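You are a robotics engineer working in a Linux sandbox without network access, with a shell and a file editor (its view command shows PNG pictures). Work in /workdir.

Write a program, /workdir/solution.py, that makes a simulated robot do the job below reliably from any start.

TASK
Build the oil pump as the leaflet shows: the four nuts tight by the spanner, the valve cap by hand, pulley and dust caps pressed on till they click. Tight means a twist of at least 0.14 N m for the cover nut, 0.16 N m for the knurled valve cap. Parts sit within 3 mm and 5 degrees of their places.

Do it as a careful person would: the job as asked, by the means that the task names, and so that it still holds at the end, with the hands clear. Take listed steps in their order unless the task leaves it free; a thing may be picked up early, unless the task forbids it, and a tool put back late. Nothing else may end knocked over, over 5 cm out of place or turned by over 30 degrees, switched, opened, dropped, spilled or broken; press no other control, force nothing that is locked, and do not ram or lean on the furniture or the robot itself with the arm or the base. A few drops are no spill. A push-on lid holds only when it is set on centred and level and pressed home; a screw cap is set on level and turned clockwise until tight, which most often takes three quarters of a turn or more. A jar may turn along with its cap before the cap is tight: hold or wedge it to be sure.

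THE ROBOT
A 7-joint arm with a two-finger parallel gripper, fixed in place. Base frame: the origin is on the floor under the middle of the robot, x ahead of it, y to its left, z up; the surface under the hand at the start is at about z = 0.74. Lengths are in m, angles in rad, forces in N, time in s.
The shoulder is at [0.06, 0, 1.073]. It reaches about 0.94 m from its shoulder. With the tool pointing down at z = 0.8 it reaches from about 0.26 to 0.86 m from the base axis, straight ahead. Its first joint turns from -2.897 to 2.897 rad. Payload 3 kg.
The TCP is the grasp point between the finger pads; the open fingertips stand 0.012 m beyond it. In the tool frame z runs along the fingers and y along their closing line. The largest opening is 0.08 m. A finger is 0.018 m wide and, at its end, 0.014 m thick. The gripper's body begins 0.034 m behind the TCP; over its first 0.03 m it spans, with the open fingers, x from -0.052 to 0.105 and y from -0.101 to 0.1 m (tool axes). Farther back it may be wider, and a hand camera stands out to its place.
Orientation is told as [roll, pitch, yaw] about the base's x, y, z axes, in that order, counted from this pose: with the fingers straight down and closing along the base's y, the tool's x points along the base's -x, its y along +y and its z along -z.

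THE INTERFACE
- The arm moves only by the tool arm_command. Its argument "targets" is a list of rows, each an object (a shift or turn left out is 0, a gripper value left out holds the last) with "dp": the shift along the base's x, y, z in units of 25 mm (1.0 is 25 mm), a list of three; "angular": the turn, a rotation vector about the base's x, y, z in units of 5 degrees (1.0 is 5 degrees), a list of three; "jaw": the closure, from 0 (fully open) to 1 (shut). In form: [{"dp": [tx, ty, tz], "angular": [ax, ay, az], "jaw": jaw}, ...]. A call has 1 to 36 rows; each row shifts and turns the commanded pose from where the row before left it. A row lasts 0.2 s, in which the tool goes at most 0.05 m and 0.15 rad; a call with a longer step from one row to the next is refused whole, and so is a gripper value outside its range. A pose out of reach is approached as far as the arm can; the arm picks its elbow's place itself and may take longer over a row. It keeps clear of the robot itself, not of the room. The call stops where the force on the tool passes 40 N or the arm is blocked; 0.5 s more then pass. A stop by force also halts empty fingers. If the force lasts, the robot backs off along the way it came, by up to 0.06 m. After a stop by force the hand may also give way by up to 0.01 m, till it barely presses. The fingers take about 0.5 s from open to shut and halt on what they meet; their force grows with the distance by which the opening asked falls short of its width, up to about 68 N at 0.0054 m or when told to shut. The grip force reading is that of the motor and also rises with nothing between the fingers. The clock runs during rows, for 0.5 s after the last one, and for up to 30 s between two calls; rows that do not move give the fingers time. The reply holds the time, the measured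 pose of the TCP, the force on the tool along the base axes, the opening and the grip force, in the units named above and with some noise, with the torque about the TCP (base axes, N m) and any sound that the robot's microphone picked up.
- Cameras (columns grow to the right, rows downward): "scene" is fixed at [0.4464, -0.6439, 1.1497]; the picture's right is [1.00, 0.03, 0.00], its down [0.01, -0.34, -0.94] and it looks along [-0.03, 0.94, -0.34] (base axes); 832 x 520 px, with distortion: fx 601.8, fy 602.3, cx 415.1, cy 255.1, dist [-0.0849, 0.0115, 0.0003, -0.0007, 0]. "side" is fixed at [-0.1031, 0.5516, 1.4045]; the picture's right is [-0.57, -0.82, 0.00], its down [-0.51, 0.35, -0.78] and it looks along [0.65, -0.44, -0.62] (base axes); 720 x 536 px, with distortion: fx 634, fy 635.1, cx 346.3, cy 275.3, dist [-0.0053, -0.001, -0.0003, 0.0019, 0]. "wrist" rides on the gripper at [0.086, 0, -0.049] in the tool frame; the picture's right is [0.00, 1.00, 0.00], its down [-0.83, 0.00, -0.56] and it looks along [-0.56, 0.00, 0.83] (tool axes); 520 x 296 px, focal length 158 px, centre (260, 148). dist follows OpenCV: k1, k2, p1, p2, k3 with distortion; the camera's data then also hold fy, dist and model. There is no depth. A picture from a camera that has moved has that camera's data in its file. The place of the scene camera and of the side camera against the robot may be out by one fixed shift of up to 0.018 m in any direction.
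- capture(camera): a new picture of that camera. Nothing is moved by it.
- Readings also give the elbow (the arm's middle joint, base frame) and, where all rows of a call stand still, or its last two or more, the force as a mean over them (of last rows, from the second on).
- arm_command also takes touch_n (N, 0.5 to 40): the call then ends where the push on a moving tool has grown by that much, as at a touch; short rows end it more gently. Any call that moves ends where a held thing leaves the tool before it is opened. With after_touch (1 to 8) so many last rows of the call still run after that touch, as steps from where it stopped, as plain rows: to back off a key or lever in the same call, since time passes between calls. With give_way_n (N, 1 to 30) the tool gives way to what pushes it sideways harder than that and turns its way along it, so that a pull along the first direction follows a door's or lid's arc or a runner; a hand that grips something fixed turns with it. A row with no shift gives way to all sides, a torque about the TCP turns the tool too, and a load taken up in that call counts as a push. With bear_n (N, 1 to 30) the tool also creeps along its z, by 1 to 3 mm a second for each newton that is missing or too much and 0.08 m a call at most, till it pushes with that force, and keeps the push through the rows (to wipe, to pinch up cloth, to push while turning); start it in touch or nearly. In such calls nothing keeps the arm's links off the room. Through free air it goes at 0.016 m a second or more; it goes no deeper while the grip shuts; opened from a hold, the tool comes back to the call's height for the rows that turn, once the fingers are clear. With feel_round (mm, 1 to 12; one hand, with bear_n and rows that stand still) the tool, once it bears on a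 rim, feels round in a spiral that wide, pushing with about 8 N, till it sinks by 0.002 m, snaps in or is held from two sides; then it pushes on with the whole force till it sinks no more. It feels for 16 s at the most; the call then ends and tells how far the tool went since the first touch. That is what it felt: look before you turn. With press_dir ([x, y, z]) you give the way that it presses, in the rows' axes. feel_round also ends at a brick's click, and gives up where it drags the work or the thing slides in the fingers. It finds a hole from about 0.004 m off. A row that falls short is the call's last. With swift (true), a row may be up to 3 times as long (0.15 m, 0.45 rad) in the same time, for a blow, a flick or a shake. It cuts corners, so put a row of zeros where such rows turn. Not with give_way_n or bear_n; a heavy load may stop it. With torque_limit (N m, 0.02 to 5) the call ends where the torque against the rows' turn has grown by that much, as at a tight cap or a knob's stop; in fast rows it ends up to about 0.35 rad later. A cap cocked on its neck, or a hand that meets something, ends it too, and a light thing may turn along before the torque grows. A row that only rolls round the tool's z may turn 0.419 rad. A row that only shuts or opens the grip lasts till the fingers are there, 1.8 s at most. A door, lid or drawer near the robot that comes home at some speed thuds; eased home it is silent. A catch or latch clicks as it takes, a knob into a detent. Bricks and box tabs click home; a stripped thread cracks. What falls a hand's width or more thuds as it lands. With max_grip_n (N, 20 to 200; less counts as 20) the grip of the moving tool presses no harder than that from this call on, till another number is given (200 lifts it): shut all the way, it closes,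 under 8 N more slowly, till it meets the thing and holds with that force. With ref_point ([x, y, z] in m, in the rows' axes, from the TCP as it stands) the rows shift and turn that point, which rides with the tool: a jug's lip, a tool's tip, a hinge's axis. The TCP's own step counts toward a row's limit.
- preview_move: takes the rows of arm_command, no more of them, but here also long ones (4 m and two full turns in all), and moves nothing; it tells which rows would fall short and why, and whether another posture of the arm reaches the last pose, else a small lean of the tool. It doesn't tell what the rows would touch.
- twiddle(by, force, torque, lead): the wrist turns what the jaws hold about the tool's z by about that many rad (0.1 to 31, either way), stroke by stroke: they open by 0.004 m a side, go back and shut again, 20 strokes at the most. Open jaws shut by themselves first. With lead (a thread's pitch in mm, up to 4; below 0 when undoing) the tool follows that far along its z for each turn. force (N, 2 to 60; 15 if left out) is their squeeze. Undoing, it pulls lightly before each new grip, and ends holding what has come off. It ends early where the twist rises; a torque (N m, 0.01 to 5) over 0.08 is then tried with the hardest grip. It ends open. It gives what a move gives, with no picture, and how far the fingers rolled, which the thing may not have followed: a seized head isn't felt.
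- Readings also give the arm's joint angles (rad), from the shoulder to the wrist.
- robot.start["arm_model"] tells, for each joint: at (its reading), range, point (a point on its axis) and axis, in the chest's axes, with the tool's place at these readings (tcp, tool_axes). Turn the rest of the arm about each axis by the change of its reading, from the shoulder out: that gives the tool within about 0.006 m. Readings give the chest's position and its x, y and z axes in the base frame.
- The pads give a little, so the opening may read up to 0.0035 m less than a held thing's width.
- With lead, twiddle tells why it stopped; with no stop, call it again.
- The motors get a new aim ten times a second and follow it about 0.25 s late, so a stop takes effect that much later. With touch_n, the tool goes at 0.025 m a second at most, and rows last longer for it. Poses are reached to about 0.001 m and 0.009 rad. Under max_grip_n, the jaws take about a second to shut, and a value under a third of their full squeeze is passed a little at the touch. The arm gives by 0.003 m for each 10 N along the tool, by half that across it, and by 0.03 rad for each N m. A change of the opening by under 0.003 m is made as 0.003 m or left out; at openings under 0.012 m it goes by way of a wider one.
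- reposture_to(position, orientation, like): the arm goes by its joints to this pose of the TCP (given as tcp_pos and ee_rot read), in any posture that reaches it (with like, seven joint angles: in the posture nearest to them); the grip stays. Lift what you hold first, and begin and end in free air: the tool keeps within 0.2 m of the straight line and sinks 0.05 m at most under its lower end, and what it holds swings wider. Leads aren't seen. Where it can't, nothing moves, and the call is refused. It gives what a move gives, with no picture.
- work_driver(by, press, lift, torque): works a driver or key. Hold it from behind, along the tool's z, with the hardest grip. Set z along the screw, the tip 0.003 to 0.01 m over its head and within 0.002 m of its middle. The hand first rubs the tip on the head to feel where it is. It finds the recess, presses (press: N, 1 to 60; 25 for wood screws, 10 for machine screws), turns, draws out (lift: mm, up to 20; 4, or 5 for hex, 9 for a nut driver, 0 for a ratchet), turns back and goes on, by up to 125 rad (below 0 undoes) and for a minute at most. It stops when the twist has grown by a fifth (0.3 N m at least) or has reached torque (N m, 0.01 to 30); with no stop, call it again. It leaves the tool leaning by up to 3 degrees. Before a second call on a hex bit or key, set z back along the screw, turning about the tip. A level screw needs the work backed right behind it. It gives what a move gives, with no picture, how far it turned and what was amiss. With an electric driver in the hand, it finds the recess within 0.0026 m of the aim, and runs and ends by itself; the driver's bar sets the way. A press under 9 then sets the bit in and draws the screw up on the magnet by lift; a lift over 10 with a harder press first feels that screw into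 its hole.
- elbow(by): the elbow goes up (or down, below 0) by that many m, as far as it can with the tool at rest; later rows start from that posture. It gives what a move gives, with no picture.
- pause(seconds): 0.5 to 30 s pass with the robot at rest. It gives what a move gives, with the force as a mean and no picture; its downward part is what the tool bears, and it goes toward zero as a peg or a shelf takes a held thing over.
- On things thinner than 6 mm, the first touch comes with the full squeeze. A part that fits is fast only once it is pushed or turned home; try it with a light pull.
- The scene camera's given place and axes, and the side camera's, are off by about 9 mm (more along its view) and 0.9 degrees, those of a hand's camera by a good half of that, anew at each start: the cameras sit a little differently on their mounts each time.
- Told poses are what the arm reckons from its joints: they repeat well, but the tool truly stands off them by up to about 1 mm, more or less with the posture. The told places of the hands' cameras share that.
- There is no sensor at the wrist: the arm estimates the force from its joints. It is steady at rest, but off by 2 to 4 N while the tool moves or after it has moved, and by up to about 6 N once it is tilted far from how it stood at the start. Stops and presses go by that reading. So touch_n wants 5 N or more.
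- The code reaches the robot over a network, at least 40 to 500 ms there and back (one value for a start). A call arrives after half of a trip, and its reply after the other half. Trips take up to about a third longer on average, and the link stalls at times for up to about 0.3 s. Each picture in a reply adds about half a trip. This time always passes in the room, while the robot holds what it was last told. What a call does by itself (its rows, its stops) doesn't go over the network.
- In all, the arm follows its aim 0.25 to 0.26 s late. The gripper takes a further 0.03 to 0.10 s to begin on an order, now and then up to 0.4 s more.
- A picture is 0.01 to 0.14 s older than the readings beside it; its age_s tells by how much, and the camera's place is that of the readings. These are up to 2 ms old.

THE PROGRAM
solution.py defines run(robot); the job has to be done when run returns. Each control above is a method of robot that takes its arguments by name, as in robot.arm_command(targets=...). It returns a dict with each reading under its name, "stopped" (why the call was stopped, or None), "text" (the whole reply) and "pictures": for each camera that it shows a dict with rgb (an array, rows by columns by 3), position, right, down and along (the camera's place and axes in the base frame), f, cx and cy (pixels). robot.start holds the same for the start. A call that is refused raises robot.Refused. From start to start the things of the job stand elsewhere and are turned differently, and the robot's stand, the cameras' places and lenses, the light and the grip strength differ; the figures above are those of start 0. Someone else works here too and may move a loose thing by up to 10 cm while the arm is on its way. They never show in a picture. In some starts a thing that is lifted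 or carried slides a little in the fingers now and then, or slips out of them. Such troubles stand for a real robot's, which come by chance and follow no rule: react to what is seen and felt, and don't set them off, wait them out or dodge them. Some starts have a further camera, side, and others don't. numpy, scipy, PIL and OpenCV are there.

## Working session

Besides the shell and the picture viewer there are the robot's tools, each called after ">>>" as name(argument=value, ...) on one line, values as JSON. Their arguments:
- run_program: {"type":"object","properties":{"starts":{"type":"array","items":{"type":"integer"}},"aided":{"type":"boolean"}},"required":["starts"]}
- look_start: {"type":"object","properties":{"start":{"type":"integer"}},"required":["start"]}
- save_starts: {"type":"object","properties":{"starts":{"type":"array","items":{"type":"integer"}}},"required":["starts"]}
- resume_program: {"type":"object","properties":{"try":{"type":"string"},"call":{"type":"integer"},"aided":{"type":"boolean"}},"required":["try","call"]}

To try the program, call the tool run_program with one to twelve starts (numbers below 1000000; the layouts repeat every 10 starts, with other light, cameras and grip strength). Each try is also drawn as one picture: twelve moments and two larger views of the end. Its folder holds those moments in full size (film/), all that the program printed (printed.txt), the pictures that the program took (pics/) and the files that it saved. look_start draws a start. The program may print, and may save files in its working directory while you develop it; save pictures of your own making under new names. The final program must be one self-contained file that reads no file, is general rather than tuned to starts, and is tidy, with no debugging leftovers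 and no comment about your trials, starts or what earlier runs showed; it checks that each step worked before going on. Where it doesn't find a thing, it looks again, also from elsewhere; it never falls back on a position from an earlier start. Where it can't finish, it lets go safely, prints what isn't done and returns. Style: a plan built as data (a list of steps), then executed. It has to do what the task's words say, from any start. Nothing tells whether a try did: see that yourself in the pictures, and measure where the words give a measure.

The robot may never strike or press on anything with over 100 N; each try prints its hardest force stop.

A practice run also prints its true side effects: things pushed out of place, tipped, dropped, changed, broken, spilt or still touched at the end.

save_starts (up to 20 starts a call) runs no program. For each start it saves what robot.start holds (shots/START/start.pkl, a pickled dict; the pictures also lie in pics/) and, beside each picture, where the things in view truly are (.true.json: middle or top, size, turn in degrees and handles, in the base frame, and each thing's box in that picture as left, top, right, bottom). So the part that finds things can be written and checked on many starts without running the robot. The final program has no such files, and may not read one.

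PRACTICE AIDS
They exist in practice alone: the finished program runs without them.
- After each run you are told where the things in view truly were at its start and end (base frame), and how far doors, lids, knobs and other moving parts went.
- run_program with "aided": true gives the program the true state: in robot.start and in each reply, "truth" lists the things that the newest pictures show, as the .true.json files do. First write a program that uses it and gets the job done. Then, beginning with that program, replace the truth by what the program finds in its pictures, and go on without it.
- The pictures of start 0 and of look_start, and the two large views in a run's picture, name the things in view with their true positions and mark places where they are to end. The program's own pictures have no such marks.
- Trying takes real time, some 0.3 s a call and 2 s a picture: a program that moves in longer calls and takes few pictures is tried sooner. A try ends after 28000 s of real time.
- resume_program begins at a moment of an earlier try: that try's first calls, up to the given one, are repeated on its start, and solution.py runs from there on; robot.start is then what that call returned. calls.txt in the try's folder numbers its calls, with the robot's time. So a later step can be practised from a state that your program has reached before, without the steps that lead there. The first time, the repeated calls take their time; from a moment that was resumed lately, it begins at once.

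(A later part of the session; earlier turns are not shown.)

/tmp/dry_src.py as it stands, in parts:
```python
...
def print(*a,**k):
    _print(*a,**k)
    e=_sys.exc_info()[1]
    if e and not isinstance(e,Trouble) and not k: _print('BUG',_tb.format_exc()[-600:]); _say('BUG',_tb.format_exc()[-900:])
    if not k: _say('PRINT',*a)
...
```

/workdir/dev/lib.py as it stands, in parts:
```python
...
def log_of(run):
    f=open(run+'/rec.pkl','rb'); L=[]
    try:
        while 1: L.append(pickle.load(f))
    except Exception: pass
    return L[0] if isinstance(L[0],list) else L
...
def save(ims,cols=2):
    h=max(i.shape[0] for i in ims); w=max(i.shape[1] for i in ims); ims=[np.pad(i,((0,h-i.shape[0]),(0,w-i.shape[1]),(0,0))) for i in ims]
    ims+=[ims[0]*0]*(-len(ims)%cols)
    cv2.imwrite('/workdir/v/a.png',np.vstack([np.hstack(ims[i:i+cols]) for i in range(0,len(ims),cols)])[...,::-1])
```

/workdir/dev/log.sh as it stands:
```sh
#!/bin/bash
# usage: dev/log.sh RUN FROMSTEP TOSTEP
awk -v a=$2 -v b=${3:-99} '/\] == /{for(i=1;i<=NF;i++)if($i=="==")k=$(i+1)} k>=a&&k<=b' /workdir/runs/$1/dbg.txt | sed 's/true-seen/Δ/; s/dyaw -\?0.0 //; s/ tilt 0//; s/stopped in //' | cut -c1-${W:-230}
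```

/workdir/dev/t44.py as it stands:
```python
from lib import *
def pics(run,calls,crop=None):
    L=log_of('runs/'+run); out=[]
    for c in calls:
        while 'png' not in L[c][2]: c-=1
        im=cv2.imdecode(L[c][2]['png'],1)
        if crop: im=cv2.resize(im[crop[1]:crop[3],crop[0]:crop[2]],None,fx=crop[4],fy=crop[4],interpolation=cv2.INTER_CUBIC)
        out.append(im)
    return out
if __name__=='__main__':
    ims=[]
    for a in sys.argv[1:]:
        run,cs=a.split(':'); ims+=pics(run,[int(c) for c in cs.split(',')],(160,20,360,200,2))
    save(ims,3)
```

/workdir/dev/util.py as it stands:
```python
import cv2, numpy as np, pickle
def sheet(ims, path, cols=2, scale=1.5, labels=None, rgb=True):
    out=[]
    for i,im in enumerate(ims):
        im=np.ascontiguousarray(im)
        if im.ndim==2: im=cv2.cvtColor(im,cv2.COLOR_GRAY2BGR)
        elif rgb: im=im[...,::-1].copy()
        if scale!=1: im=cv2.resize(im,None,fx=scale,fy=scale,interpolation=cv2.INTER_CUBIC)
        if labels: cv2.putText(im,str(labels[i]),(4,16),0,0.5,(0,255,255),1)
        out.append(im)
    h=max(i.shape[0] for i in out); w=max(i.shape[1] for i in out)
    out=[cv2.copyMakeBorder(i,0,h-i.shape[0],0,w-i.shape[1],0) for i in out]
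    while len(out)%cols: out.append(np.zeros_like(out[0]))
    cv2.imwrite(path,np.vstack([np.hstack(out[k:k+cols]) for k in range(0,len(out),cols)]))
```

```bash
cd /workdir && W=175 dev/log.sh 058_start523 6 8 | grep -v "grasp None" | head -50; echo -----; W=175 dev/log.sh 058_start525 10 10 | grep -v "grasp None" | head -40
```

```text
[223 t377] == 6 set on the chamber (0, 0) cpu 62 real 469
[233 t390] visit chamber 1 (-288.8,-82.1,14.0|-1.1) 0.98 
[233 t390] grasp (-288.8,-82.1,30.0|178.9) -> (0.0,0.0,56.0|180.0)
[240 t401] took (-288.9,-82.1,14.0|-1.1) 0.97  hand (-288.8,-82.1,45.5|179.2) hold (-0.8,0.0,-16.1|-180.0) w57.8
[242 t406] hold seen [0.3, -0.1, -0.4] [0.2, 0.1, -0.2] 0.91  w57.8 
[247 t417] lowered True (0.1,0.4,40.2|0.3) [ 1.7  2.4 -4.3]
[253 t425] seated True (0.0,0.0,40.0|0.0) 0.90 
[253 t425] == 7 set in the long gear (-15, 0) cpu 62 real 511
[263 t438] visit long gear 1 (-28.2,-79.2,0.0|46.6) 0.98 
[263 t438] grasp (-28.2,-79.2,72.0|166.6) -> (-15.0,0.0,99.0|165.0)
[270 t450] took (-28.0,-79.0,0.0|46.7) 1.07  hand (-27.7,-79.3,87.7|166.8) hold (-0.2,0.0,-71.9|-120.0) w10.6
[272 t452] INJECTED drop of long gear row 1 of 12 None
[272 t452] PRINT set in the long gear: the part has slipped out of the fingers
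[293 t480] visit piston 1 (-22.6,-144.5,0.0|-0.0) 0.01 
[293 t480] candidates long gear [('(-59.0,-141.7,24.1|-95.9|3.1,104.8)', np.float64(1.07)), ('(-62.6,-186.5,14.1|81.0|-2.0,74.5)', np.float64(0.44)), ('(-45.3,-158.3,3.6|170.9
[299 t507] visit long gear 3 (-58.8,-142.0,25.2|-96.8|-0.0,104.5) 0.85 
[299 t507] candidates piston [('(31.5,-157.1,0.0|-0.0)', np.float64(0.42)), ('(35.7,-162.1,5.2|122.3|1.2,88.8)', np.float64(0.51)), ('(26.8,-150.3,5.9|-54.0|0.0,88.3)', np.flo
[305 t531] visit piston 3 (35.8,-162.4,5.9|123.1|-0.0,90.0) 0.61 
[311 t539] visit piston 3 (35.7,-162.4,5.9|121.5|0.0,90.0) 0.59 
[317 t546] visit piston 3 (35.5,-162.6,5.9|121.9|-0.0,90.0) 0.63 
[323 t553] visit piston 3 (-67.5,-213.3,5.6|56.3|2.1,49.8) 0.28 
[329 t561] visit piston 3 (31.8,-157.5,15.1|-149.3|-0.0,90.0) 0.20 
[329 t561] searched (-28.1,-78.8,52.0|46.8) missing [] last ('piston', '(35.5,-162.6,5.9|121.9|-0.0,90.0)', np.float64(0.63)) cpu 106
[343 t581] visit long gear 3 (-59.2,-141.8,25.3|-81.6|27.0,100.9) 0.78 
[346 t600] took (-59.4,-141.7,23.5|-81.6|27.0,100.9) 0.92  hand (-65.7,-208.7,71.2|-96.6|0.1,44.4) hold (-0.2,0.0,-71.9|-120.0) w18.0
[346 t600] PRINT set in the long gear: the fingers have no room at the long gear
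[361 t625] visit long gear 3 (-58.4,-142.1,25.2|-97.3|0.0,104.5) 0.80 
[364 t644] took (-58.8,-141.7,23.6|-97.3|0.0,104.5) 0.81  hand (-67.4,-209.0,70.7|-97.4|-0.1,44.6) hold (-0.2,0.0,-71.9|-120.0) w18.0
[364 t644] PRINT set in the long gear: the fingers have no room at the long gear
[379 t667] visit long gear 3 (-58.6,-142.1,25.2|-97.3|0.0,104.5) 0.91 
[382 t684] took (-58.8,-141.7,23.6|-97.3|0.0,104.5) 0.93  hand (-66.1,-208.5,71.4|-97.6|-0.3,44.5) hold (-0.2,0.0,-71.9|-120.0) w18.0
[382 t684] PRINT set in the long gear: the fingers have no room at the long gear
[399 t711] visit long gear 3 (-58.3,-142.3,25.2|-97.8|0.0,104.5) 0.87 
[406 t744] took (-58.2,-142.0,23.6|-97.8|0.0,104.5) 0.86  hand (-60.9,-164.5,40.3|-99.8|0.3,4.7) hold (-22.4,-0.8,-2.9|1.9|-0.3,99.5) w33.8
[410 t752] put down (-49.0,-113.6,25.5|-97.3|0.5,104.2) hand (-51.9,-136.1,59.3|-99.3|0.3,4.7)
[416 t761] visit long gear 3 (-45.1,-113.8,23.2|-84.9|26.2,100.8) 0.97 
[423 t792] took (-45.1,-113.7,22.9|-84.9|26.2,100.8) 0.97  hand (-57.4,-185.9,15.4|-99.5|0.0,44.2) hold (-22.4,-0.8,-2.9|1.9|-0.3,99.5) w17.8
[423 t792] PRINT set in the long gear: the fingers did not close well on the long gear
[438 t816] visit long gear 3 (-46.5,-112.0,25.2|-97.6|0.0,104.5) 0.84 
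[441 t841] took (-47.0,-111.3,22.5|-97.6|0.0,104.5) 0.86  hand (-55.0,-179.4,71.3|-97.6|0.1,44.6) hold (-22.4,-0.8,-2.9|1.9|-0.3,99.5) w17.8
[441 t841] PRINT set in the long gear: the fingers have no room at the long gear
[456 t865] visit long gear 3 (-45.6,-112.8,25.3|-84.1|27.0,100.9) 0.89 
[459 t890] took (-45.5,-111.9,23.0|-84.1|27.0,100.9) 0.91  hand (-57.2,-179.3,71.3|-98.9|-0.1,44.3) hold (-22.4,-0.8,-2.9|1.9|-0.3,99.5) w17.8
[459 t890] PRINT set in the long gear: the fingers have no room at the long gear
[474 t913] visit long gear 3 (-45.8,-112.4,25.3|-84.1|27.0,100.9) 0.94 
[483 t946] visit piston 3 (35.8,-162.5,5.9|123.0|-0.0,90.0) 0.65 
[489 t959] took (-45.9,-112.0,23.6|-84.1|27.0,100.9) 0.89  hand (-49.7,-133.4,41.4|80.5|0.0,5.0) hold (21.5,0.3,0.3|-164.1|28.5,105.7) w33.0
[493 t966] put down (-58.2,-137.5,26.0|-68.7|27.1,101.0) hand (-55.8,-159.0,59.8|95.8|-0.2,5.0)
[499 t973] visit long gear 3 (-58.4,-137.1,25.2|-83.4|0.0,104.5) 0.99 
[502 t999] took (-58.6,-136.8,23.7|-83.4|0.0,104.5) 0.91  hand (-51.8,-203.5,70.8|-83.3|-0.2,44.1) hold (21.5,0.3,0.3|-164.1|28.5,105.7) w18.0
-----
[413 t678] == 10 set on the cover (0, 0) cpu 114 real 762
[423 t692] visit cover 1 (-281.7,54.7,14.0|-3.1) 0.89 
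[423 t692] grasp (-281.7,54.7,30.5|176.9|0.0,-22.0) -> (0.0,0.0,78.5|180.0|0.0,-22.0)
[431 t704] took (-281.6,54.6,14.0|-3.2) 0.76  hand (-280.8,54.7,46.1|176.9|0.2,-22.1) hold (-5.8,0.0,-15.6|-180.0|-0.0,-22.0) w57.8
[433 t711] INJECTED drop of cover row 13 of 18 None
[433 t711] PRINT set on the cover: the part has slipped out of the fingers
[454 t737] visit pulley 1 (-179.8,-14.5,14.0|0.0) 0.99 
[454 t737] candidates cover [('(-173.2,30.1,23.9|178.3|14.5,3.3)', np.float64(0.56))]
[460 t773] visit cover 3 (-173.5,29.9,24.9|-2.5|-13.7,-5.3) 0.66 
[460 t773] searched (-40.3,7.7,119.3|-0.5) missing [] last ('cover', '(-173.5,29.9,24.9|-2.5|-13.7,-5.3)', np.float64(0.66)) cpu 244
[474 t796] visit cover 3 (-173.7,30.1,24.6|177.5|13.7,5.4) 0.67 
[481 t812] took (-173.7,29.9,24.8|177.5|13.8,5.3) 0.67  hand (-173.5,34.1,56.7|176.4|14.0,-4.6) hold (-1.5,0.0,-15.9|0.0|0.0,10.0) w57.8
[483 t817] hold seen [-0.4, -0.0, -0.1] [-0.2, -0.2, 0.0] 0.71  w57.8 
[484 t820]    stop: row 5: touch   z25.0 [-1.0, -0.3, -1.6] w57.8
[486 t822] put down (-53.5,135.7,0.0|59.9) hand (-54.5,134.4,50.9|59.9|0.2,-10.0)
[488 t825] visit cover 1 (-55.0,136.8,0.0|62.8) 0.18 
[488 t825] PRINT the cover has left its place
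[506 t846] candidates cover [('(-53.6,136.6,8.3|59.8|-1.4,6.3)', np.float64(0.72))]
[512 t883] visit cover 3 (-53.7,136.5,8.6|59.8|-1.5,6.3) 0.73 
[512 t883] searched (-55.0,136.8,0.0|62.8) missing [] last ('cover', '(-53.7,136.5,8.6|59.8|-1.5,6.3)', np.float64(0.73)) cpu 337
[518 t890] visit cover 3 (-53.9,136.6,8.6|-120.2|1.5,-6.4) 0.70 
[525 t906] took (-53.8,136.5,8.6|-120.4|1.6,-6.2) 0.67  hand (-53.3,136.6,36.7|-120.5|1.5,3.6) hold (1.6,0.0,-11.9|0.0|0.0,-10.0) w57.8
[527 t908] hold seen [0.2, -0.0, -0.2] [-0.1, -0.1, 0.3] 0.53  w57.8 
[528 t910]    stop: row 5: touch   z21.0 [-0.2, 0.6, -4.3] w57.8
[530 t913] put down (-53.5,135.8,0.0|-119.8) hand (-53.5,135.8,51.7|-119.8|0.0,9.7)
[532 t918] visit cover 1 (-53.8,137.9,0.0|-117.4) 0.27 
[532 t918] PRINT the cover has left its place
[550 t938] candidates cover [('(-53.5,137.3,8.9|60.5|-1.7,6.4)', np.float64(0.71))]
[556 t975] visit cover 3 (-53.5,137.5,8.2|-119.6|1.6,-6.1) 0.72 
[556 t975] searched (-53.8,137.9,0.0|-117.4) missing [] last ('cover', '(-53.5,137.5,8.2|-119.6|1.6,-6.1)', np.float64(0.72)) cpu 424
[562 t982] visit cover 3 (-53.5,137.3,8.5|-119.4|1.9,-6.3) 0.70 
[569 t998] took (-53.4,137.2,8.7|-119.5|1.9,-6.3) 0.66  hand (-53.5,137.4,36.1|-119.2|1.9,4.0) hold (0.5,0.0,-11.8|0.0|0.0,-10.0) w57.8
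[571 t1000] hold seen [0.4, -0.0, -0.2] [-0.3, -0.4, -0.1] 0.52  w57.8 
[572 t1002]    stop: row 6: touch   z20.8 [-1.5, -0.3, -2.7] w57.8
[574 t1005] put down (-54.6,136.5,0.0|-120.2) hand (-54.8,134.3,51.4|-120.2|0.1,9.9)
[576 t1010] visit cover 1 (-56.4,136.3,0.0|-116.4) 0.19 
[576 t1010] PRINT the cover has left its place
[594 t1030] candidates cover [('(-53.9,137.5,8.7|59.7|1.4,6.3)', np.float64(0.74))]
[600 t1067] visit cover 3 (-54.0,137.6,8.6|59.7|1.3,6.2) 0.69 
[600 t1067] searched (-56.4,136.3,0.0|-116.4) missing [] last ('cover', '(-54.0,137.6,8.6|59.7|1.3,6.2)', np.float64(0.69)) cpu 511
```

```bash
cd /workdir && W=200 dev/log.sh 058_start521 9 9 | grep -v "grasp None" | head -40; tail -5 runs/058_start525/printed.txt; ls runs/058_start525 | head -30
```

```text
[436 t697] == 9 lay on the gasket (0, 0) cpu 137 real 880
[446 t710] visit gasket 1 (-290.3,-17.9,26.0|176.7) 1.00 
[446 t710] grasp (-290.3,-17.9,37.0|176.7) -> (0.0,0.0,75.5|180.0)
[454 t721] took (-290.3,-17.8,26.0|176.8) 0.95  hand (-290.3,-17.7,50.3|176.8) hold (-0.1,0.0,-9.5|0.0) w57.1
[456 t730] INJECTED drop of gasket row 14 of 18 None
[456 t730] PRINT lay on the gasket: the part has slipped out of the fingers
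[475 t751] candidates gasket [('(-73.4,-30.4,34.2|151.2|-47.8,19.5)', np.float64(0.92))]
[481 t787] visit gasket 3 (-73.3,-30.2,33.4|151.2|-47.7,19.2) 0.96 
[481 t787] searched (-20.9,-2.0,116.9|179.9) missing [] last ('gasket', '(-73.3,-30.2,33.4|151.2|-47.7,19.2)', np.float64(0.96)) cpu 196
[495 t805] visit gasket 3 (-73.3,-30.4,33.5|151.2|-47.8,19.0) 0.96 
[500 t823]    stop: row 16: touch   z31.7 [1.4, -0.1, -1.0] w65.5
[501 t825]    stop: row 1: the held thing left the tool   z31.9 [2.5, 1.2, -2.3] w39.5
[502 t826] took (-73.3,-30.5,33.9|151.1|-47.7,19.3) 0.88  hand (-86.0,-24.6,47.9|165.0|-23.3,-14.2) hold (-11.4,2.1,6.2|-2.1|-24.4,38.8) w24.6
[503 t829] put down (78.1,-35.7,10.0|0.0) hand (-64.4,-143.0,47.0|164.9|-23.3,-14.2)
[503 t829] PRINT lay on the gasket: the part has slipped out of the fingers
[522 t851] candidates gasket [('(-45.6,112.8,41.4|127.2|40.4,-28.7)', np.float64(0.2))]
[528 t888] visit gasket 3 (-38.6,98.4,32.2|127.3|41.1,-25.8) 0.00 
[528 t888] searched (-53.3,-149.9,49.0|151.0|-47.5,19.0) missing [('gasket', [])] last ('seal', '(78.1,-35.7,10.0|0.0)', np.float64(1.11)) cpu 269
[584 t948] candidates gasket [('(337.4,195.2,49.4|106.9|52.2,1.0)', np.float64(0.16))]
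[590 t989] visit gasket 3 (335.9,198.9,48.4|106.3|28.3,-1.4) 0.00 
[590 t989] searched () missing [('gasket', [])] last ('seal', '(78.1,-35.7,10.0|0.0)', np.float64(1.11)) cpu 323
[638 t1043] candidates gasket [('(-82.7,198.7,42.3|117.4|-5.5,36.4)', np.float64(0.16)), ('(58.9,190.7,43.3|4.7|-47.8,5.6)', np.float64(0.3))]
[644 t1081] visit gasket 3 (-80.2,190.4,47.9|-67.9|-18.9,-40.1) 0.07 
[650 t1089] visit gasket 3 (39.7,193.6,42.8|-179.8|20.2,0.6) 0.01 
[650 t1089] PRINT lay on the gasket: no gasket is to be seen
[699 t1142] candidates gasket [('(373.2,208.3,39.2|85.4|51.6,4.8)', np.float64(0.26)), ('(109.1,188.3,44.5|178.0|50.4,0.8)', np.float64(0.28)), ('(-371.7,-142.9,35.1|92.4|-53.3,2.4)', np.float64(0.19)
[705 t1182] visit gasket 3 (371.8,209.9,44.7|-91.9|-36.6,-3.1) 0.00 
[711 t1193] visit gasket 3 (99.3,189.0,50.4|178.3|25.3,-0.7) 0.01 
[717 t1202] visit gasket 3 (-375.6,-110.1,31.3|-88.8|56.4,-0.5) 0.15 
[723 t1211] visit gasket 3 (-36.8,208.7,36.8|-178.5|54.7,-5.5) 0.24 
[723 t1211] PRINT lay on the gasket: no gasket is to be seen
[772 t1264] candidates gasket [('(363.7,198.9,53.5|81.6|53.3,8.4)', np.float64(0.17))]
[778 t1305] visit gasket 3 (362.3,209.8,52.5|85.8|57.7,3.7) 0.00 
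[778 t1305] PRINT lay on the gasket: no gasket is to be seen
[827 t1360] candidates gasket [('(-83.6,-52.4,93.6|104.6|-51.7,12.9)', np.float64(0.16)), ('(-373.1,-143.3,34.6|89.9|-50.1,-1.7)', np.float64(0.17))]
[833 t1397] visit gasket 3 (-88.2,-24.9,94.5|-73.1|58.0,-18.2) 0.05 
[839 t1407] visit gasket 3 (-374.1,-143.6,33.3|92.2|-56.1,2.1) 0.11 
[839 t1407] PRINT lay on the gasket: no gasket is to be seen
[888 t1460] candidates gasket [('(-55.1,199.6,46.8|108.3|-29.3,42.1)', np.float64(0.19))]
[894 t1497] visit gasket 3 (-56.6,207.0,34.0|-82.0|-11.3,-52.3) 0.07 
the cover has left its place
the cover has left its place
the cover has left its place
the cover has left its place
the cover has left its place
calls.txt
dbg.txt
film
film.png
pics
printed.txt
rec.pkl
solution.py
state_1.pkl
state_10.pkl
state_2.pkl
state_3.pkl
state_4.pkl
state_5.pkl
state_6.pkl
state_7.pkl
state_8.pkl
state_9.pkl
```

```bash
cd /workdir && cat > dev/t82.py <<'E'
from t44 import *
ims=pics('058_start525',[479,488,508,510])+pics('058_start521',[495,506,508,510])
save([cv2.resize(i,None,fx=1.5,fy=1.5,interpolation=cv2.INTER_CUBIC) for i in ims],2)
E
python3 dev/t82.py
```

```text
(no output)
```

View /workdir/v/a.png

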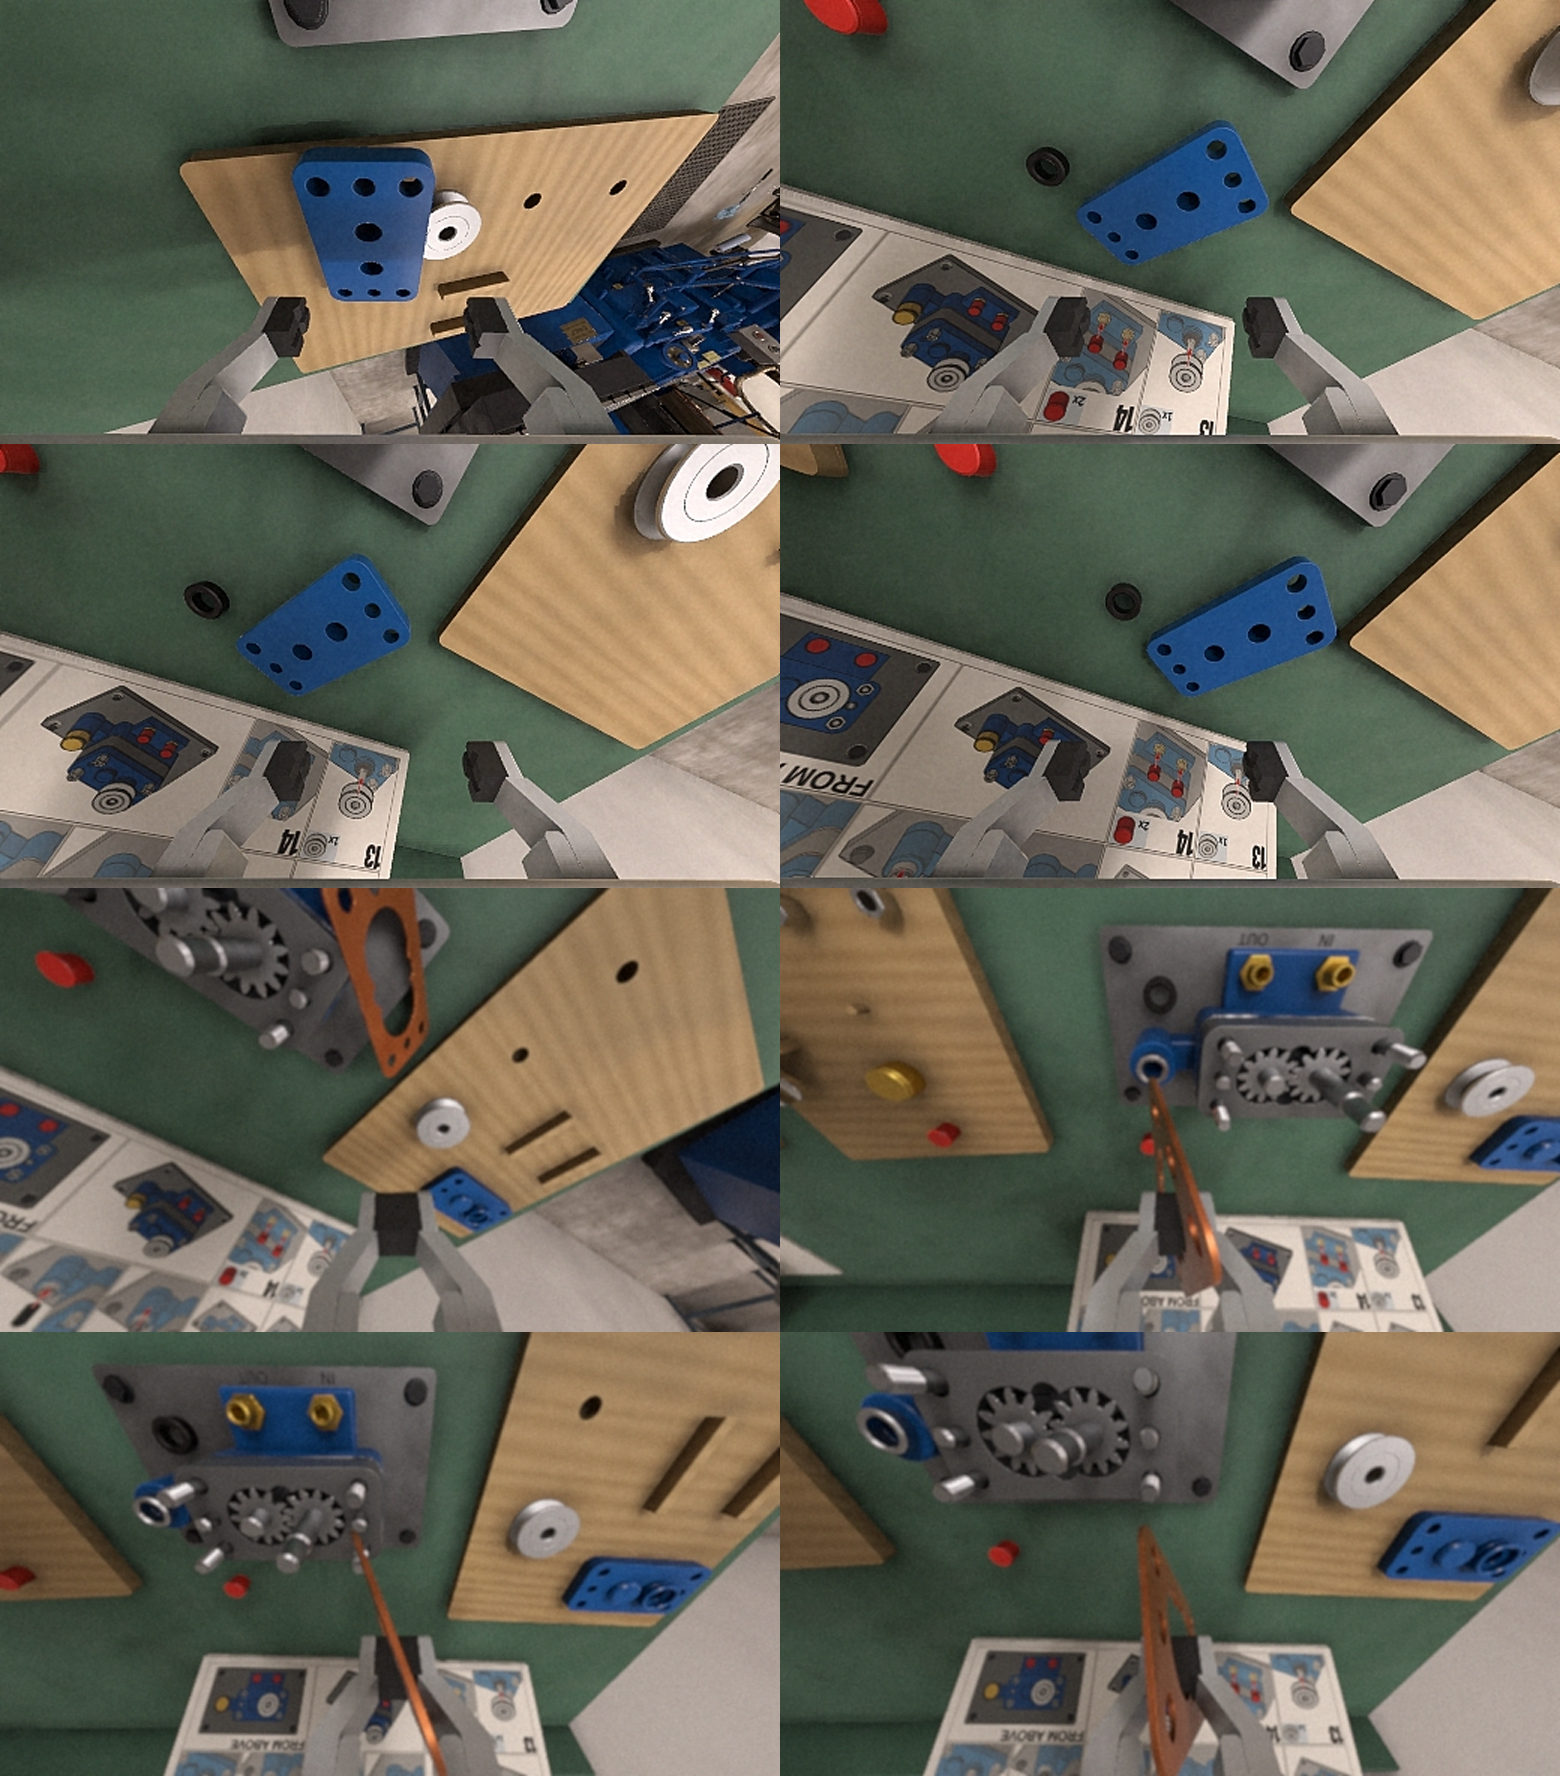

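```bash
cd /workdir && cat src/d_arm.py; python3 - <<'E'
import sys; sys.path.insert(0,'dev')
from lib import *
L=log_of('runs/058_start521')
for c in range(498,512):
    n,k,r=L[c]
    if n!='capture': print(c,n,len(k.get('targets',[])),{a:b for a,b in k.items() if a!='targets'},[round(t.get('jaw',-1),2) for t in k['targets']][:3],r['gripper_width'],r['finger_force'],r['stopped'],round(r['tcp_pos'][2]*1000-740))
E
```

```text
# ---------------------------------------------------------------- moving

UPPER_ARM, FOREARM = 326.6, 392.8
WRIST_OFFSET, WRIST_HEIGHT = 88, 207    # how far the wrist is beside the hand's axis and up it


def bearing(pose):
    return np.arctan2(pose[1, 3] - SHOULDER[1], pose[0, 3] - SHOULDER[0])


def wrist(pose):
    """How far the last joint stands from the middle of its range."""
    return wrap(yaw_of(pose) - bearing(pose) - np.pi / 4)


def stretch(pose):
    """Distance from the shoulder to the wrist, which is 719 with the arm straight."""
    x, y, z = carry(inverse(pose), SHOULDER)
    return np.hypot(np.hypot(x, y) - WRIST_OFFSET, z - WRIST_HEIGHT)


def bend(pose):
    """How far the wrist is bent with the elbow up."""
    (x, y, z), reach = carry(inverse(pose), SHOULDER), stretch(pose)
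    corner = np.arccos(np.clip((FOREARM ** 2 + reach ** 2 - UPPER_ARM ** 2) / (2 * FOREARM * reach), -1, 1))
    return np.arctan2(z - WRIST_HEIGHT, np.hypot(x, y) - WRIST_OFFSET) + corner + rad(12.1)


def wrist_place(pose):
    toward = carry(inverse(pose), SHOULDER)[:2]
    return carry(pose, [*WRIST_OFFSET * toward / np.linalg.norm(toward), WRIST_HEIGHT])


def within_reach(pose, nearest=310, longest=690):
    """The pose, drawn toward the robot or pushed from it as far as is needed."""
    out = np.array([np.cos(bearing(pose)), np.sin(bearing(pose)), 0])
    while stretch(pose) > longest:
        pose = frame(*-5 * out) @ pose
    while np.hypot(*pose[:2, 3]) < nearest or stretch(pose) < 232:
        pose = frame(*5 * out) @ pose
    return pose


def between(a, b, step, turn):
    """Evenly spaced poses from a to b that turn the way the wrist can."""
    spin = wrist(b) - wrist(a) + wrap(bearing(b) - bearing(a))
    lean_a, lean_b = (turn_between(np.eye(4), frame(yaw=-yaw_of(pose)) @ pose) for pose in (a, b))
    shift = b[:3, 3] - a[:3, 3]
    count = int(np.ceil(max(1, np.linalg.norm(shift) / step, np.hypot(spin, np.linalg.norm(lean_b - lean_a)) / turn)))
    return [frame(*a[:3, 3] + k * shift, yaw_of(a) + k * spin) @ turned(*lean_a + k * (lean_b - lean_a))
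            for k in np.arange(1, count + 1) / count]


def strain(pose):
    """How awkward a pose is for the arm: 0 if it is easy, infinite if it is out of reach."""
    turn, reach, tilt = abs(wrist(pose)), stretch(pose), tilt_of(pose)
    if turn > rad(155) or not 205 < reach < 712 or tilt > rad(66) or np.hypot(*pose[:2, 3]) < 270:
        return np.inf
    aside = abs(np.arcsin(pose[:2, 2] @ [-np.sin(bearing(pose)), np.cos(bearing(pose))])) * (reach < 300)
    return (2 * (turn / rad(155)) ** 6 + max(reach - 690, 0) / 8 + max(240 - reach, 0) / 4 + (tilt / rad(24)) ** 2
            + max(bend(pose) - rad(115), 0) / rad(1.5) + max(aside - rad(35), 0) / rad(3))


class Arm:
    """Sends poses as rows and keeps track of the pose that the robot aims at."""

    def __init__(self, robot):
        self.robot, self.sounds = robot, []
        self.least_width = -np.inf      # under this opening the fingers have lost their load
        self.note(robot.start)
        self.aim = self.pose.copy()

    def note(self, reply):
        self.reply = reply
        self.pose = frame(*np.multiply(reply['tcp_pos'], 1000))
        self.pose[:3, :3] = Rotation.from_euler('xyz', reply['ee_rot']).as_matrix()
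        self.width = reply['gripper_width'] * 1000
        self.force = np.array(reply.get('mean force', reply['contact_force']))
        self.torque = np.array(reply['torque'])
        self.stopped = reply.get('stopped') or next((key for key in reply if key.startswith('out of reach')), '')
        if reply.get('heard'):
            self.sounds.append(str(reply['heard']))

    @property
    def height(self):
        return self.pose[2, 3]

    def go(self, *goals, width=None, step=45.0, turn=0.14, rest=0, loaded=False, **options):
        """Sets the fingers, goes through the goals and tells whether it got there without a stop."""
        path = [self.aim] * (1 if width is None else 2)
        for goal in goals:
            path += between(path[-1], goal, step, turn)
        path += [path[-1]] * rest
        rows = [{'dp': ((b[:3, 3] - a[:3, 3]) / 25).tolist(), 'angular': (turn_between(a, b) / rad(5)).tolist()}
                for a, b in zip(path, path[1:])]
        if width is not None:
            rows[0]['jaw'] = float(1 - min(width, 80) / 80)
        for first in range(0, len(rows), 36):
            self.note(self.robot.arm_command(targets=rows[first:first + 36], **options))
            if self.stopped:
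                break
        self.aim = path[-1].copy()
        if self.stopped or 'bear_n' in options:
            self.aim = self.pose.copy()
        elif not loaded:
            self.trust_reading()
        if 'left the tool' in self.stopped and self.least_width > 0:
            self.least_width = np.inf
        if self.width < self.least_width:
            raise Trouble('the part has slipped out of the fingers')
        return not self.stopped

    def trust_reading(self):
        """The robot's own aim creeps under load, so ours is drawn toward the pose that it reads."""
        shift, turn = self.pose[:3, 3] - self.aim[:3, 3], turn_between(self.aim, self.pose)
        place = self.aim[:3, 3] + shift * max(0.3, 1 - 0.7 / (np.linalg.norm(shift) + 1e-9))
        self.aim = turned(*turn * max(0.3, 1 - 0.007 / (np.linalg.norm(turn) + 1e-9))) @ self.aim
        self.aim[:3, 3] = place

    def travel(self, *goals, **options):
        """Goes through free air, where nothing should stop the arm."""
        if not self.go(*goals, rest=1, **options):
            raise Trouble(f'the arm was stopped on its way: {self.stopped}')

    def settle(self, goal, tolerance=0.3):
        """Gets rid of the last error in free air; each small hop frees the joints from their friction."""
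        self.travel(goal, step=15)
        for _ in range(3):
            if apart(self.pose, goal) < tolerance and np.linalg.norm(turn_between(self.pose, goal)) < 0.007:
                return
            self.trust_reading()
            self.travel(frame(z=6) @ goal, goal)

    def rise(self, by, **options):
        return self.go(frame(z=by) @ self.aim, step=20, **options)

    def bear(self, force, rest=8, **options):
        if self.go(rest=rest, bear_n=force, press_dir=[0, 0, -1], **options):
            self.aim[2, 3] -= 0.3 * max(self.force[2], 0)

    def straighten(self):
        """Unfolds an arm that is stuck or whose elbow has strayed, so that the joints have their whole range."""
        if 'out of reach' in self.stopped:
            self.go(frame(*np.multiply(15, [np.cos(bearing(self.aim)), np.sin(bearing(self.aim))])) @ self.aim)
        elif abs(self.reply['joint angles'][2]) < 0.5:
            return
        self.go(within_reach(at_height(self.aim, max(self.aim[2, 3], BENCH + 220)), 420))
        try:
            self.note(self.robot.reposture_to(
                position=(self.aim[:3, 3] / 1000).tolist(),
                orientation=Rotation.from_matrix(self.aim[:3, :3]).as_euler('xyz').tolist(),
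                like=[bearing(self.aim), 0.0, 0.0, 2.2, 0.0, 0.7, -wrist(self.aim) - np.pi / 4]))
        except self.robot.Refused:
            pass


499 arm_command 2 {} [-1, -1] 0.0658 0.0 None 88
500 arm_command 16 {'touch_n': 7} [-1, -1, -1] 0.0655 0.1 stopped in row 16: the force on the tool changed by as much as was asked; the commanded pose now lies on the row's line, as far along as the tool got 32
501 arm_command 2 {'max_grip_n': 20} [1.0, -1] 0.0395 0.1 stopped in row 1: the held thing left the tool; the commanded pose is now the measured one 32
502 arm_command 1 {} [-1] 0.0246 0.1 None 48
503 arm_command 9 {} [-1, -1, -1] 0.0 50.0 None 47
504 arm_command 2 {} [-1, -1] 0.0 50.2 None 71
505 arm_command 15 {} [-1, -1, -1] 0.0 50.4 None 137
507 arm_command 4 {} [-1, -1, -1] 0.0 50.1 None 136
509 arm_command 5 {} [-1, -1, -1] 0.0 50.1 None 129
511 arm_command 5 {} [-1, -1, -1] 0.0 50.3 None 130
```

```bash
cd /workdir && python3 - <<'E'
import sys,re; sys.path.insert(0,'dev')
from lib import *
for run in sorted(glob.glob('runs/05[0357]_*')):
    txt=open(run+'/dbg.txt').read()
    ms=list(re.finditer(r'\[(\d+) t\d+\] PRINT ([^:]*): the part has slipped',txt))
    if not ms: continue
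    L=log_of(run)
    for m in ms:
        c=int(m.group(1)); print(run[5:],m.group(2),[(round(r['gripper_width']*1000,1),r['finger_force']) for n,k,r in L[c-1:c+4] if 'gripper_width' in r],(L[c][2]['stopped'] or '')[:40])
E
for r in runs/05[357]_*; do awk '/\] == /{t=substr($2,2)+0; if(p&&t-p>400)printf "%s step %s %d s\n",FILENAME,k,t-p; p=t; k=$4}' $r/dbg.txt; done
```

```text
053_start67 set in a bush [(16.4, 50.4), (0.0, 0.0), (0.0, 0.1), (0.0, 0.0)] stopped in row 6: the held thing left th
053_start67 set in the short gear [(10.9, 67.4), (0.0, 0.2), (0.0, 51.3), (0.0, 50.3)] 
053_start67 tighten a nut [(12.2, 68.0), (0.0, 46.3), (0.0, 46.1), (0.0, 45.9)] stopped in row 3: the held thing left th
053_start67 tighten a nut [(12.2, 67.3), (0.0, 47.2), (0.0, 46.8), (0.0, 46.8)] stopped in row 13: the held thing left t
053_start67 tighten a nut [(12.2, 66.7), (0.0, 50.2), (0.0, 50.0), (0.0, 50.9)] stopped in row 4: the held thing left th
053_start67 set in the piston [(10.7, 35.0), (0.0, 20.2), (0.0, 19.7), (0.0, 20.3)] stopped in row 7: the held thing left th
053_start67 screw on the valve cap [(26.5, 0.1), (0.0, 50.8), (0.0, 50.8), (0.0, 51.2)] stopped in row 12: the held thing left t
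053_start67 screw on the valve cap [(26.0, 67.4), (0.0, 51.3), (0.0, 51.1), (0.0, 51.1)] stopped in row 7: the held thing left th
053_start68 lay on the gasket [(57.0, 19.5), (45.4, 0.0), (30.2, 0.1), (0.0, 51.7)] stopped in row 10: the held thing left t
053_start68 press on a dust cap [(17.5, 0.1), (0.0, 5.2), (0.0, 7.1), (0.0, 7.1)] stopped in row 1: the held thing left th
055_start75 set in the short gear [(11.2, 0.0), (0.0, 44.4), (0.0, 45.1), (0.0, 45.0)] stopped in row 1: the held thing left th
055_start75 tighten a nut [(12.2, 58.5), (0.0, 41.0), (0.0, 41.4), (0.0, 41.4)] stopped in row 6: the held thing left th
057_start105 the long gear has left its place
[296 t572] candidates long gear [('(-42.8,117.2,0.0|-1.7)', np.float64(1.13))]
[302 t597] visit long gear 3 (-42.8,116.9,0.0|58.2) 1.16 
[302 t597] searched (-19.4,118.5,39.5|-163.7|27.0,100.9) missing [] last ('long gear', '(-42.8,116.9,0.0|58.2)', np.float64(1.16)) cpu 113
[304 t615] visit long gear 1 (-42.9,116.8,0.0|58.5) 1.10 
[304 t615] grasp (-42.9,116.8,72.0|163.5) -> (-15.0,0.0,99.0|165.0)
[312 t628] took (-43.0,117.0,0.0|58.3) 1.18  hand (-42.4,116.8,87.2|163.2) hold (0.1,0.0,-71.9|-105.0) w10.7
[315 t637] lowered True (-14.3,0.0,28.0|60.2) [-0.4  0.4  0.1]
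[321 t645] seated True (-15.0,0.0,27.0|60.8) 1.15 
[321 t645] == 8 set in the short gear (15, 0) cpu 113 real 712
[331 t659] visit short gear 1 (39.9,-154.2,0.0|40.0) 1.06 
[331 t659] grasp (39.9,-154.2,47.0|160.0) -> (15.0,0.0,74.0|164.2)
[340 t673] took (39.9,-154.1,0.0|40.0) 1.11  hand (40.8,-153.9,63.1|160.1) hold (0.2,0.0,-47.2|-120.0) w0.0
[340 t673] PRINT set in the short gear [(17.8, 0.1), (17.8, 0.0), (17.8, 0.1)] 
057_start105 set in the short gear [(11.0, 57.8), (0.0, 44.3), (0.0, 44.3), (0.0, 44.3)] stopped in row 7: the held thing left th
057_start106 lay on the gasket [(57.2, 17.5), (48.3, 0.1), (33.5, 0.0), (0.0, 48.8)] stopped in row 11: the held thing left t
057_start106 run down a nut [(12.4, 36.5), (0.0, 3.2), (0.0, 3.3), (0.0, 2.9)] stopped in row 6: the held thing left th
057_start106 screw on the valve cap [(25.7, 63.8), (0.0, 43.6), (0.0, 44.3), (0.0, 43.7)] stopped in row 8: the held thing left th
057_start108 set in the short gear [(11.0, 67.8), (0.0, 51.6), (0.0, 51.7), (0.0, 51.8)] stopped in row 4: the held thing left th
057_start108 lay on the gasket [(57.2, 17.7), (39.6, 0.0), (21.6, 0.0), (0.0, 51.6)] stopped in row 11: the held thing left t
057_start108 lay on the gasket [(57.2, 16.3), (45.8, 0.0), (27.8, 0.0), (0.0, 47.3)] stopped in row 6: the held thing left th
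runs/053_start60/dbg.txt step 0.35 1601 s
runs/053_start61/dbg.txt step 0.38 3946 s
runs/053_start62/dbg.txt step -0.16 1748 s
runs/053_start63/dbg.txt step 0.05 1895 s
runs/053_start64/dbg.txt step 0.04 2742 s
runs/053_start65/dbg.txt step 0.42 1713 s
runs/053_start67/dbg.txt step 0.97 3929 s
runs/053_start68/dbg.txt step -0.07 1791 s
runs/053_start69/dbg.txt step 0.28 1622 s
runs/055_start70/dbg.txt step -0.12 1670 s
runs/055_start71/dbg.txt step 0.05 1603 s
runs/055_start73/dbg.txt step -0.24 1657 s
runs/055_start74/dbg.txt step 0.23 1711 s
runs/055_start75/dbg.txt step 0.07 2235 s
runs/055_start76/dbg.txt step -0.04 1780 s
runs/055_start77/dbg.txt step -0.26 2008 s
runs/055_start78/dbg.txt step -0.02 1661 s
runs/055_start79/dbg.txt step 0.09 1744 s
runs/057_start100/dbg.txt step 0.09 1615 s
runs/057_start101/dbg.txt step -0.09 1600 s
runs/057_start102/dbg.txt step -0.17 1582 s
runs/057_start103/dbg.txt step 0.27 1607 s
runs/057_start104/dbg.txt step -0.04 1510 s
runs/057_start105/dbg.txt step 8 1525 s
runs/057_start105/dbg.txt step 0.09 3646 s
runs/057_start106/dbg.txt step -0.05 1775 s
runs/057_start107/dbg.txt step 0.00 1673 s
runs/057_start108/dbg.txt step 0.59 2214 s
runs/057_start109/dbg.txt step 0.20 1541 s
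runs/057_start110/dbg.txt step -0.02 1647 s
runs/057_start111/dbg.txt step 0.28 1631 s
```

```bash
cd /workdir && cat > dev/t83.py <<'E'
from lib import *
from multiprocessing import Pool
def one(run):
    L=log_of(run); out=[]
    for c,(n,k,r) in enumerate(L):
        if n=='arm_command' and 'max_grip_n' in k and r.get('stopped'):
            out.append(f"{run[5:]} {c} {k['max_grip_n']} {r['stopped'][:50]} {[round(q['gripper_width']*1000,1) for _,_,q in L[c-1:c+4] if 'gripper_width' in q]}")
    return out
with Pool(4) as P:
    for o in P.imap(one,sorted(glob.glob('runs/05*'))):
        for x in o: print(x)
E
python3 dev/t83.py; nproc; grep -E "== (8|9) " runs/057_start105/dbg.txt; sed -n 1,75p src/a_geometry.py
```

```text
052_start510 1402 200 stopped in row 1: the force on the tool passed its [23.2, 9.1, 23.2, 23.2, 23.2]
052_start514 1031 20 stopped in row 1: the force on the tool passed its [68.0, 65.1, 68.0, 68.0, 68.0]
055_start72 244 40 stopped in row 1: the force on the tool passed its [19.9, 8.3, 20.3, 20.3]
058_start521 501 20 stopped in row 1: the held thing left the tool; th [65.5, 39.5, 24.6, 0.0, 0.0]
058_start526 597 20 stopped in row 1: the held thing left the tool; th [63.7, 41.1, 28.6, 12.2, 0.0]
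058_start527 85 60.0 stopped in row 1: the force on the tool passed its [24.1, 16.3, 17.4, 17.4, 17.4]
058_start528 875 200 stopped in row 1: the force on the tool passed its [32.5, 25.5, 25.5, 32.5, 25.5]
058_start529 452 20 stopped in row 1: the force on the tool passed its [68.4, 59.6, 59.6, 59.6]
2
[321 t645] == 8 set in the short gear (15, 0) cpu 113 real 712
[950 t2170] == 9 lay on the gasket (0, 0) cpu 822 real 2261
"""Builds the oil pump with the wrist camera as the only eye.

Lengths are in mm and angles in rad. Poses are 4 x 4 matrices in the base frame. The hand frame
sits at the TCP with z up the fingers, y along their closing line and the camera on its -x side.
The pump frame sits on the bench under the gear bores, +x toward the valve, the ports at -y.
"""
from dataclasses import dataclass, field, replace
from functools import lru_cache
from itertools import product

import cv2
import numpy as np
from scipy.ndimage import maximum_filter1d
from scipy.spatial.transform import Rotation

BENCH = 740.0
SHOULDER = np.array([60.0, 0.0, 1073.0])
rad = np.radians


class Trouble(Exception):
    """A step did not come out as it should."""


# ---------------------------------------------------------------- poses

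def frame(x=0.0, y=0.0, z=0.0, yaw=0.0):
    c, s = np.cos(yaw), np.sin(yaw)
    return np.array([[c, -s, 0, x], [s, c, 0, y], [0, 0, 1, z], [0, 0, 0, 1.0]])


def turned(x=0.0, y=0.0, z=0.0):
    pose = np.eye(4)
    pose[:3, :3] = Rotation.from_rotvec([x, y, z]).as_matrix()
    return pose


def inverse(pose):
    out = np.eye(4)
    out[:3, :3] = pose[:3, :3].T
    out[:3, 3] = -pose[:3, 3] @ pose[:3, :3]
    return out


def carry(pose, points):
    return np.asarray(points, float) @ pose[:3, :3].T + pose[:3, 3]


def wrap(angle, period=2 * np.pi):
    return (angle + period / 2) % period - period / 2


def yaw_of(pose):
    return np.arctan2(pose[1, 0] - pose[0, 1], pose[0, 0] + pose[1, 1])


def tilt_of(pose):
    return np.arccos(np.clip(pose[2, 2], -1, 1))


def turn_between(a, b):
    return Rotation.from_matrix(b[:3, :3] @ a[:3, :3].T).as_rotvec()


def apart(a, b):
    """Level distance between two poses."""
    return np.hypot(*(a[:2, 3] - b[:2, 3]))


def at_height(pose, z):
    return frame(z=z - pose[2, 3]) @ pose
```

```bash
cd /workdir && python3 - <<'E'
import sys; sys.path.insert(0,'dev')
from t44 import *
L=log_of('runs/058_start523')
for c in range(417,426):
    n,k,r=L[c]
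    if n!='capture': print(c,n,len(k.get('targets',[])),{a:b for a,b in k.items() if a!='targets'},r['gripper_width'],r['finger_force'],r['stopped'],round(r['tcp_pos'][2]*1000-740,1),r['contact_force'])
save([cv2.resize(i,None,fx=1.5,fy=1.5,interpolation=cv2.INTER_CUBIC) for i in pics('058_start523',[416,419,434,438])],2)
E
W=175 dev/log.sh 058_start523 7 7 | grep -v "grasp None" | tail -22
```

```text
417 arm_command 1 {} 0.0398 0.1 None 84.0 [0.4, 0.0, 0.9]
418 arm_command 23 {} 0.0178 0.1 None 69.8 [0.3, -1.0, -0.3]
420 arm_command 2 {} 0.0178 0.0 None 54.5 [2.5, 1.0, 0.9]
421 arm_command 11 {'touch_n': 7} 0.0178 0.6 None 15.4 [3.6, 1.5, 0.6]
422 arm_command 2 {'max_grip_n': 200} 0.0088 58.7 None 15.8 [3.3, 2.8, 2.0]
423 arm_command 1 {} 0.0178 0.2 None 15.4 [3.2, 1.8, 3.0]
424 arm_command 2 {} 0.0178 0.0 None 39.8 [-0.1, 0.0, 2.1]
425 arm_command 29 {} 0.0178 0.1 None 136.8 [0.2, 3.0, -1.3]
[382 t684] PRINT set in the long gear: the fingers have no room at the long gear
[399 t711] visit long gear 3 (-58.3,-142.3,25.2|-97.8|0.0,104.5) 0.87 
[406 t744] took (-58.2,-142.0,23.6|-97.8|0.0,104.5) 0.86  hand (-60.9,-164.5,40.3|-99.8|0.3,4.7) hold (-22.4,-0.8,-2.9|1.9|-0.3,99.5) w33.8
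[410 t752] put down (-49.0,-113.6,25.5|-97.3|0.5,104.2) hand (-51.9,-136.1,59.3|-99.3|0.3,4.7)
[416 t761] visit long gear 3 (-45.1,-113.8,23.2|-84.9|26.2,100.8) 0.97 
[423 t792] took (-45.1,-113.7,22.9|-84.9|26.2,100.8) 0.97  hand (-57.4,-185.9,15.4|-99.5|0.0,44.2) hold (-22.4,-0.8,-2.9|1.9|-0.3,99.5) w17.8
[423 t792] PRINT set in the long gear: the fingers did not close well on the long gear
[438 t816] visit long gear 3 (-46.5,-112.0,25.2|-97.6|0.0,104.5) 0.84 
[441 t841] took (-47.0,-111.3,22.5|-97.6|0.0,104.5) 0.86  hand (-55.0,-179.4,71.3|-97.6|0.1,44.6) hold (-22.4,-0.8,-2.9|1.9|-0.3,99.5) w17.8
[441 t841] PRINT set in the long gear: the fingers have no room at the long gear
[456 t865] visit long gear 3 (-45.6,-112.8,25.3|-84.1|27.0,100.9) 0.89 
[459 t890] took (-45.5,-111.9,23.0|-84.1|27.0,100.9) 0.91  hand (-57.2,-179.3,71.3|-98.9|-0.1,44.3) hold (-22.4,-0.8,-2.9|1.9|-0.3,99.5) w17.8
[459 t890] PRINT set in the long gear: the fingers have no room at the long gear
[474 t913] visit long gear 3 (-45.8,-112.4,25.3|-84.1|27.0,100.9) 0.94 
[483 t946] visit piston 3 (35.8,-162.5,5.9|123.0|-0.0,90.0) 0.65 
[489 t959] took (-45.9,-112.0,23.6|-84.1|27.0,100.9) 0.89  hand (-49.7,-133.4,41.4|80.5|0.0,5.0) hold (21.5,0.3,0.3|-164.1|28.5,105.7) w33.0
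[493 t966] put down (-58.2,-137.5,26.0|-68.7|27.1,101.0) hand (-55.8,-159.0,59.8|95.8|-0.2,5.0)
[499 t973] visit long gear 3 (-58.4,-137.1,25.2|-83.4|0.0,104.5) 0.99 
[502 t999] took (-58.6,-136.8,23.7|-83.4|0.0,104.5) 0.91  hand (-51.8,-203.5,70.8|-83.3|-0.2,44.1) hold (21.5,0.3,0.3|-164.1|28.5,105.7) w18.0
[502 t999] PRINT set in the long gear: the fingers have no room at the long gear
[502 t999] FAILED 7 set in the long gear
[502 t999] PRINT FAILED 7
```

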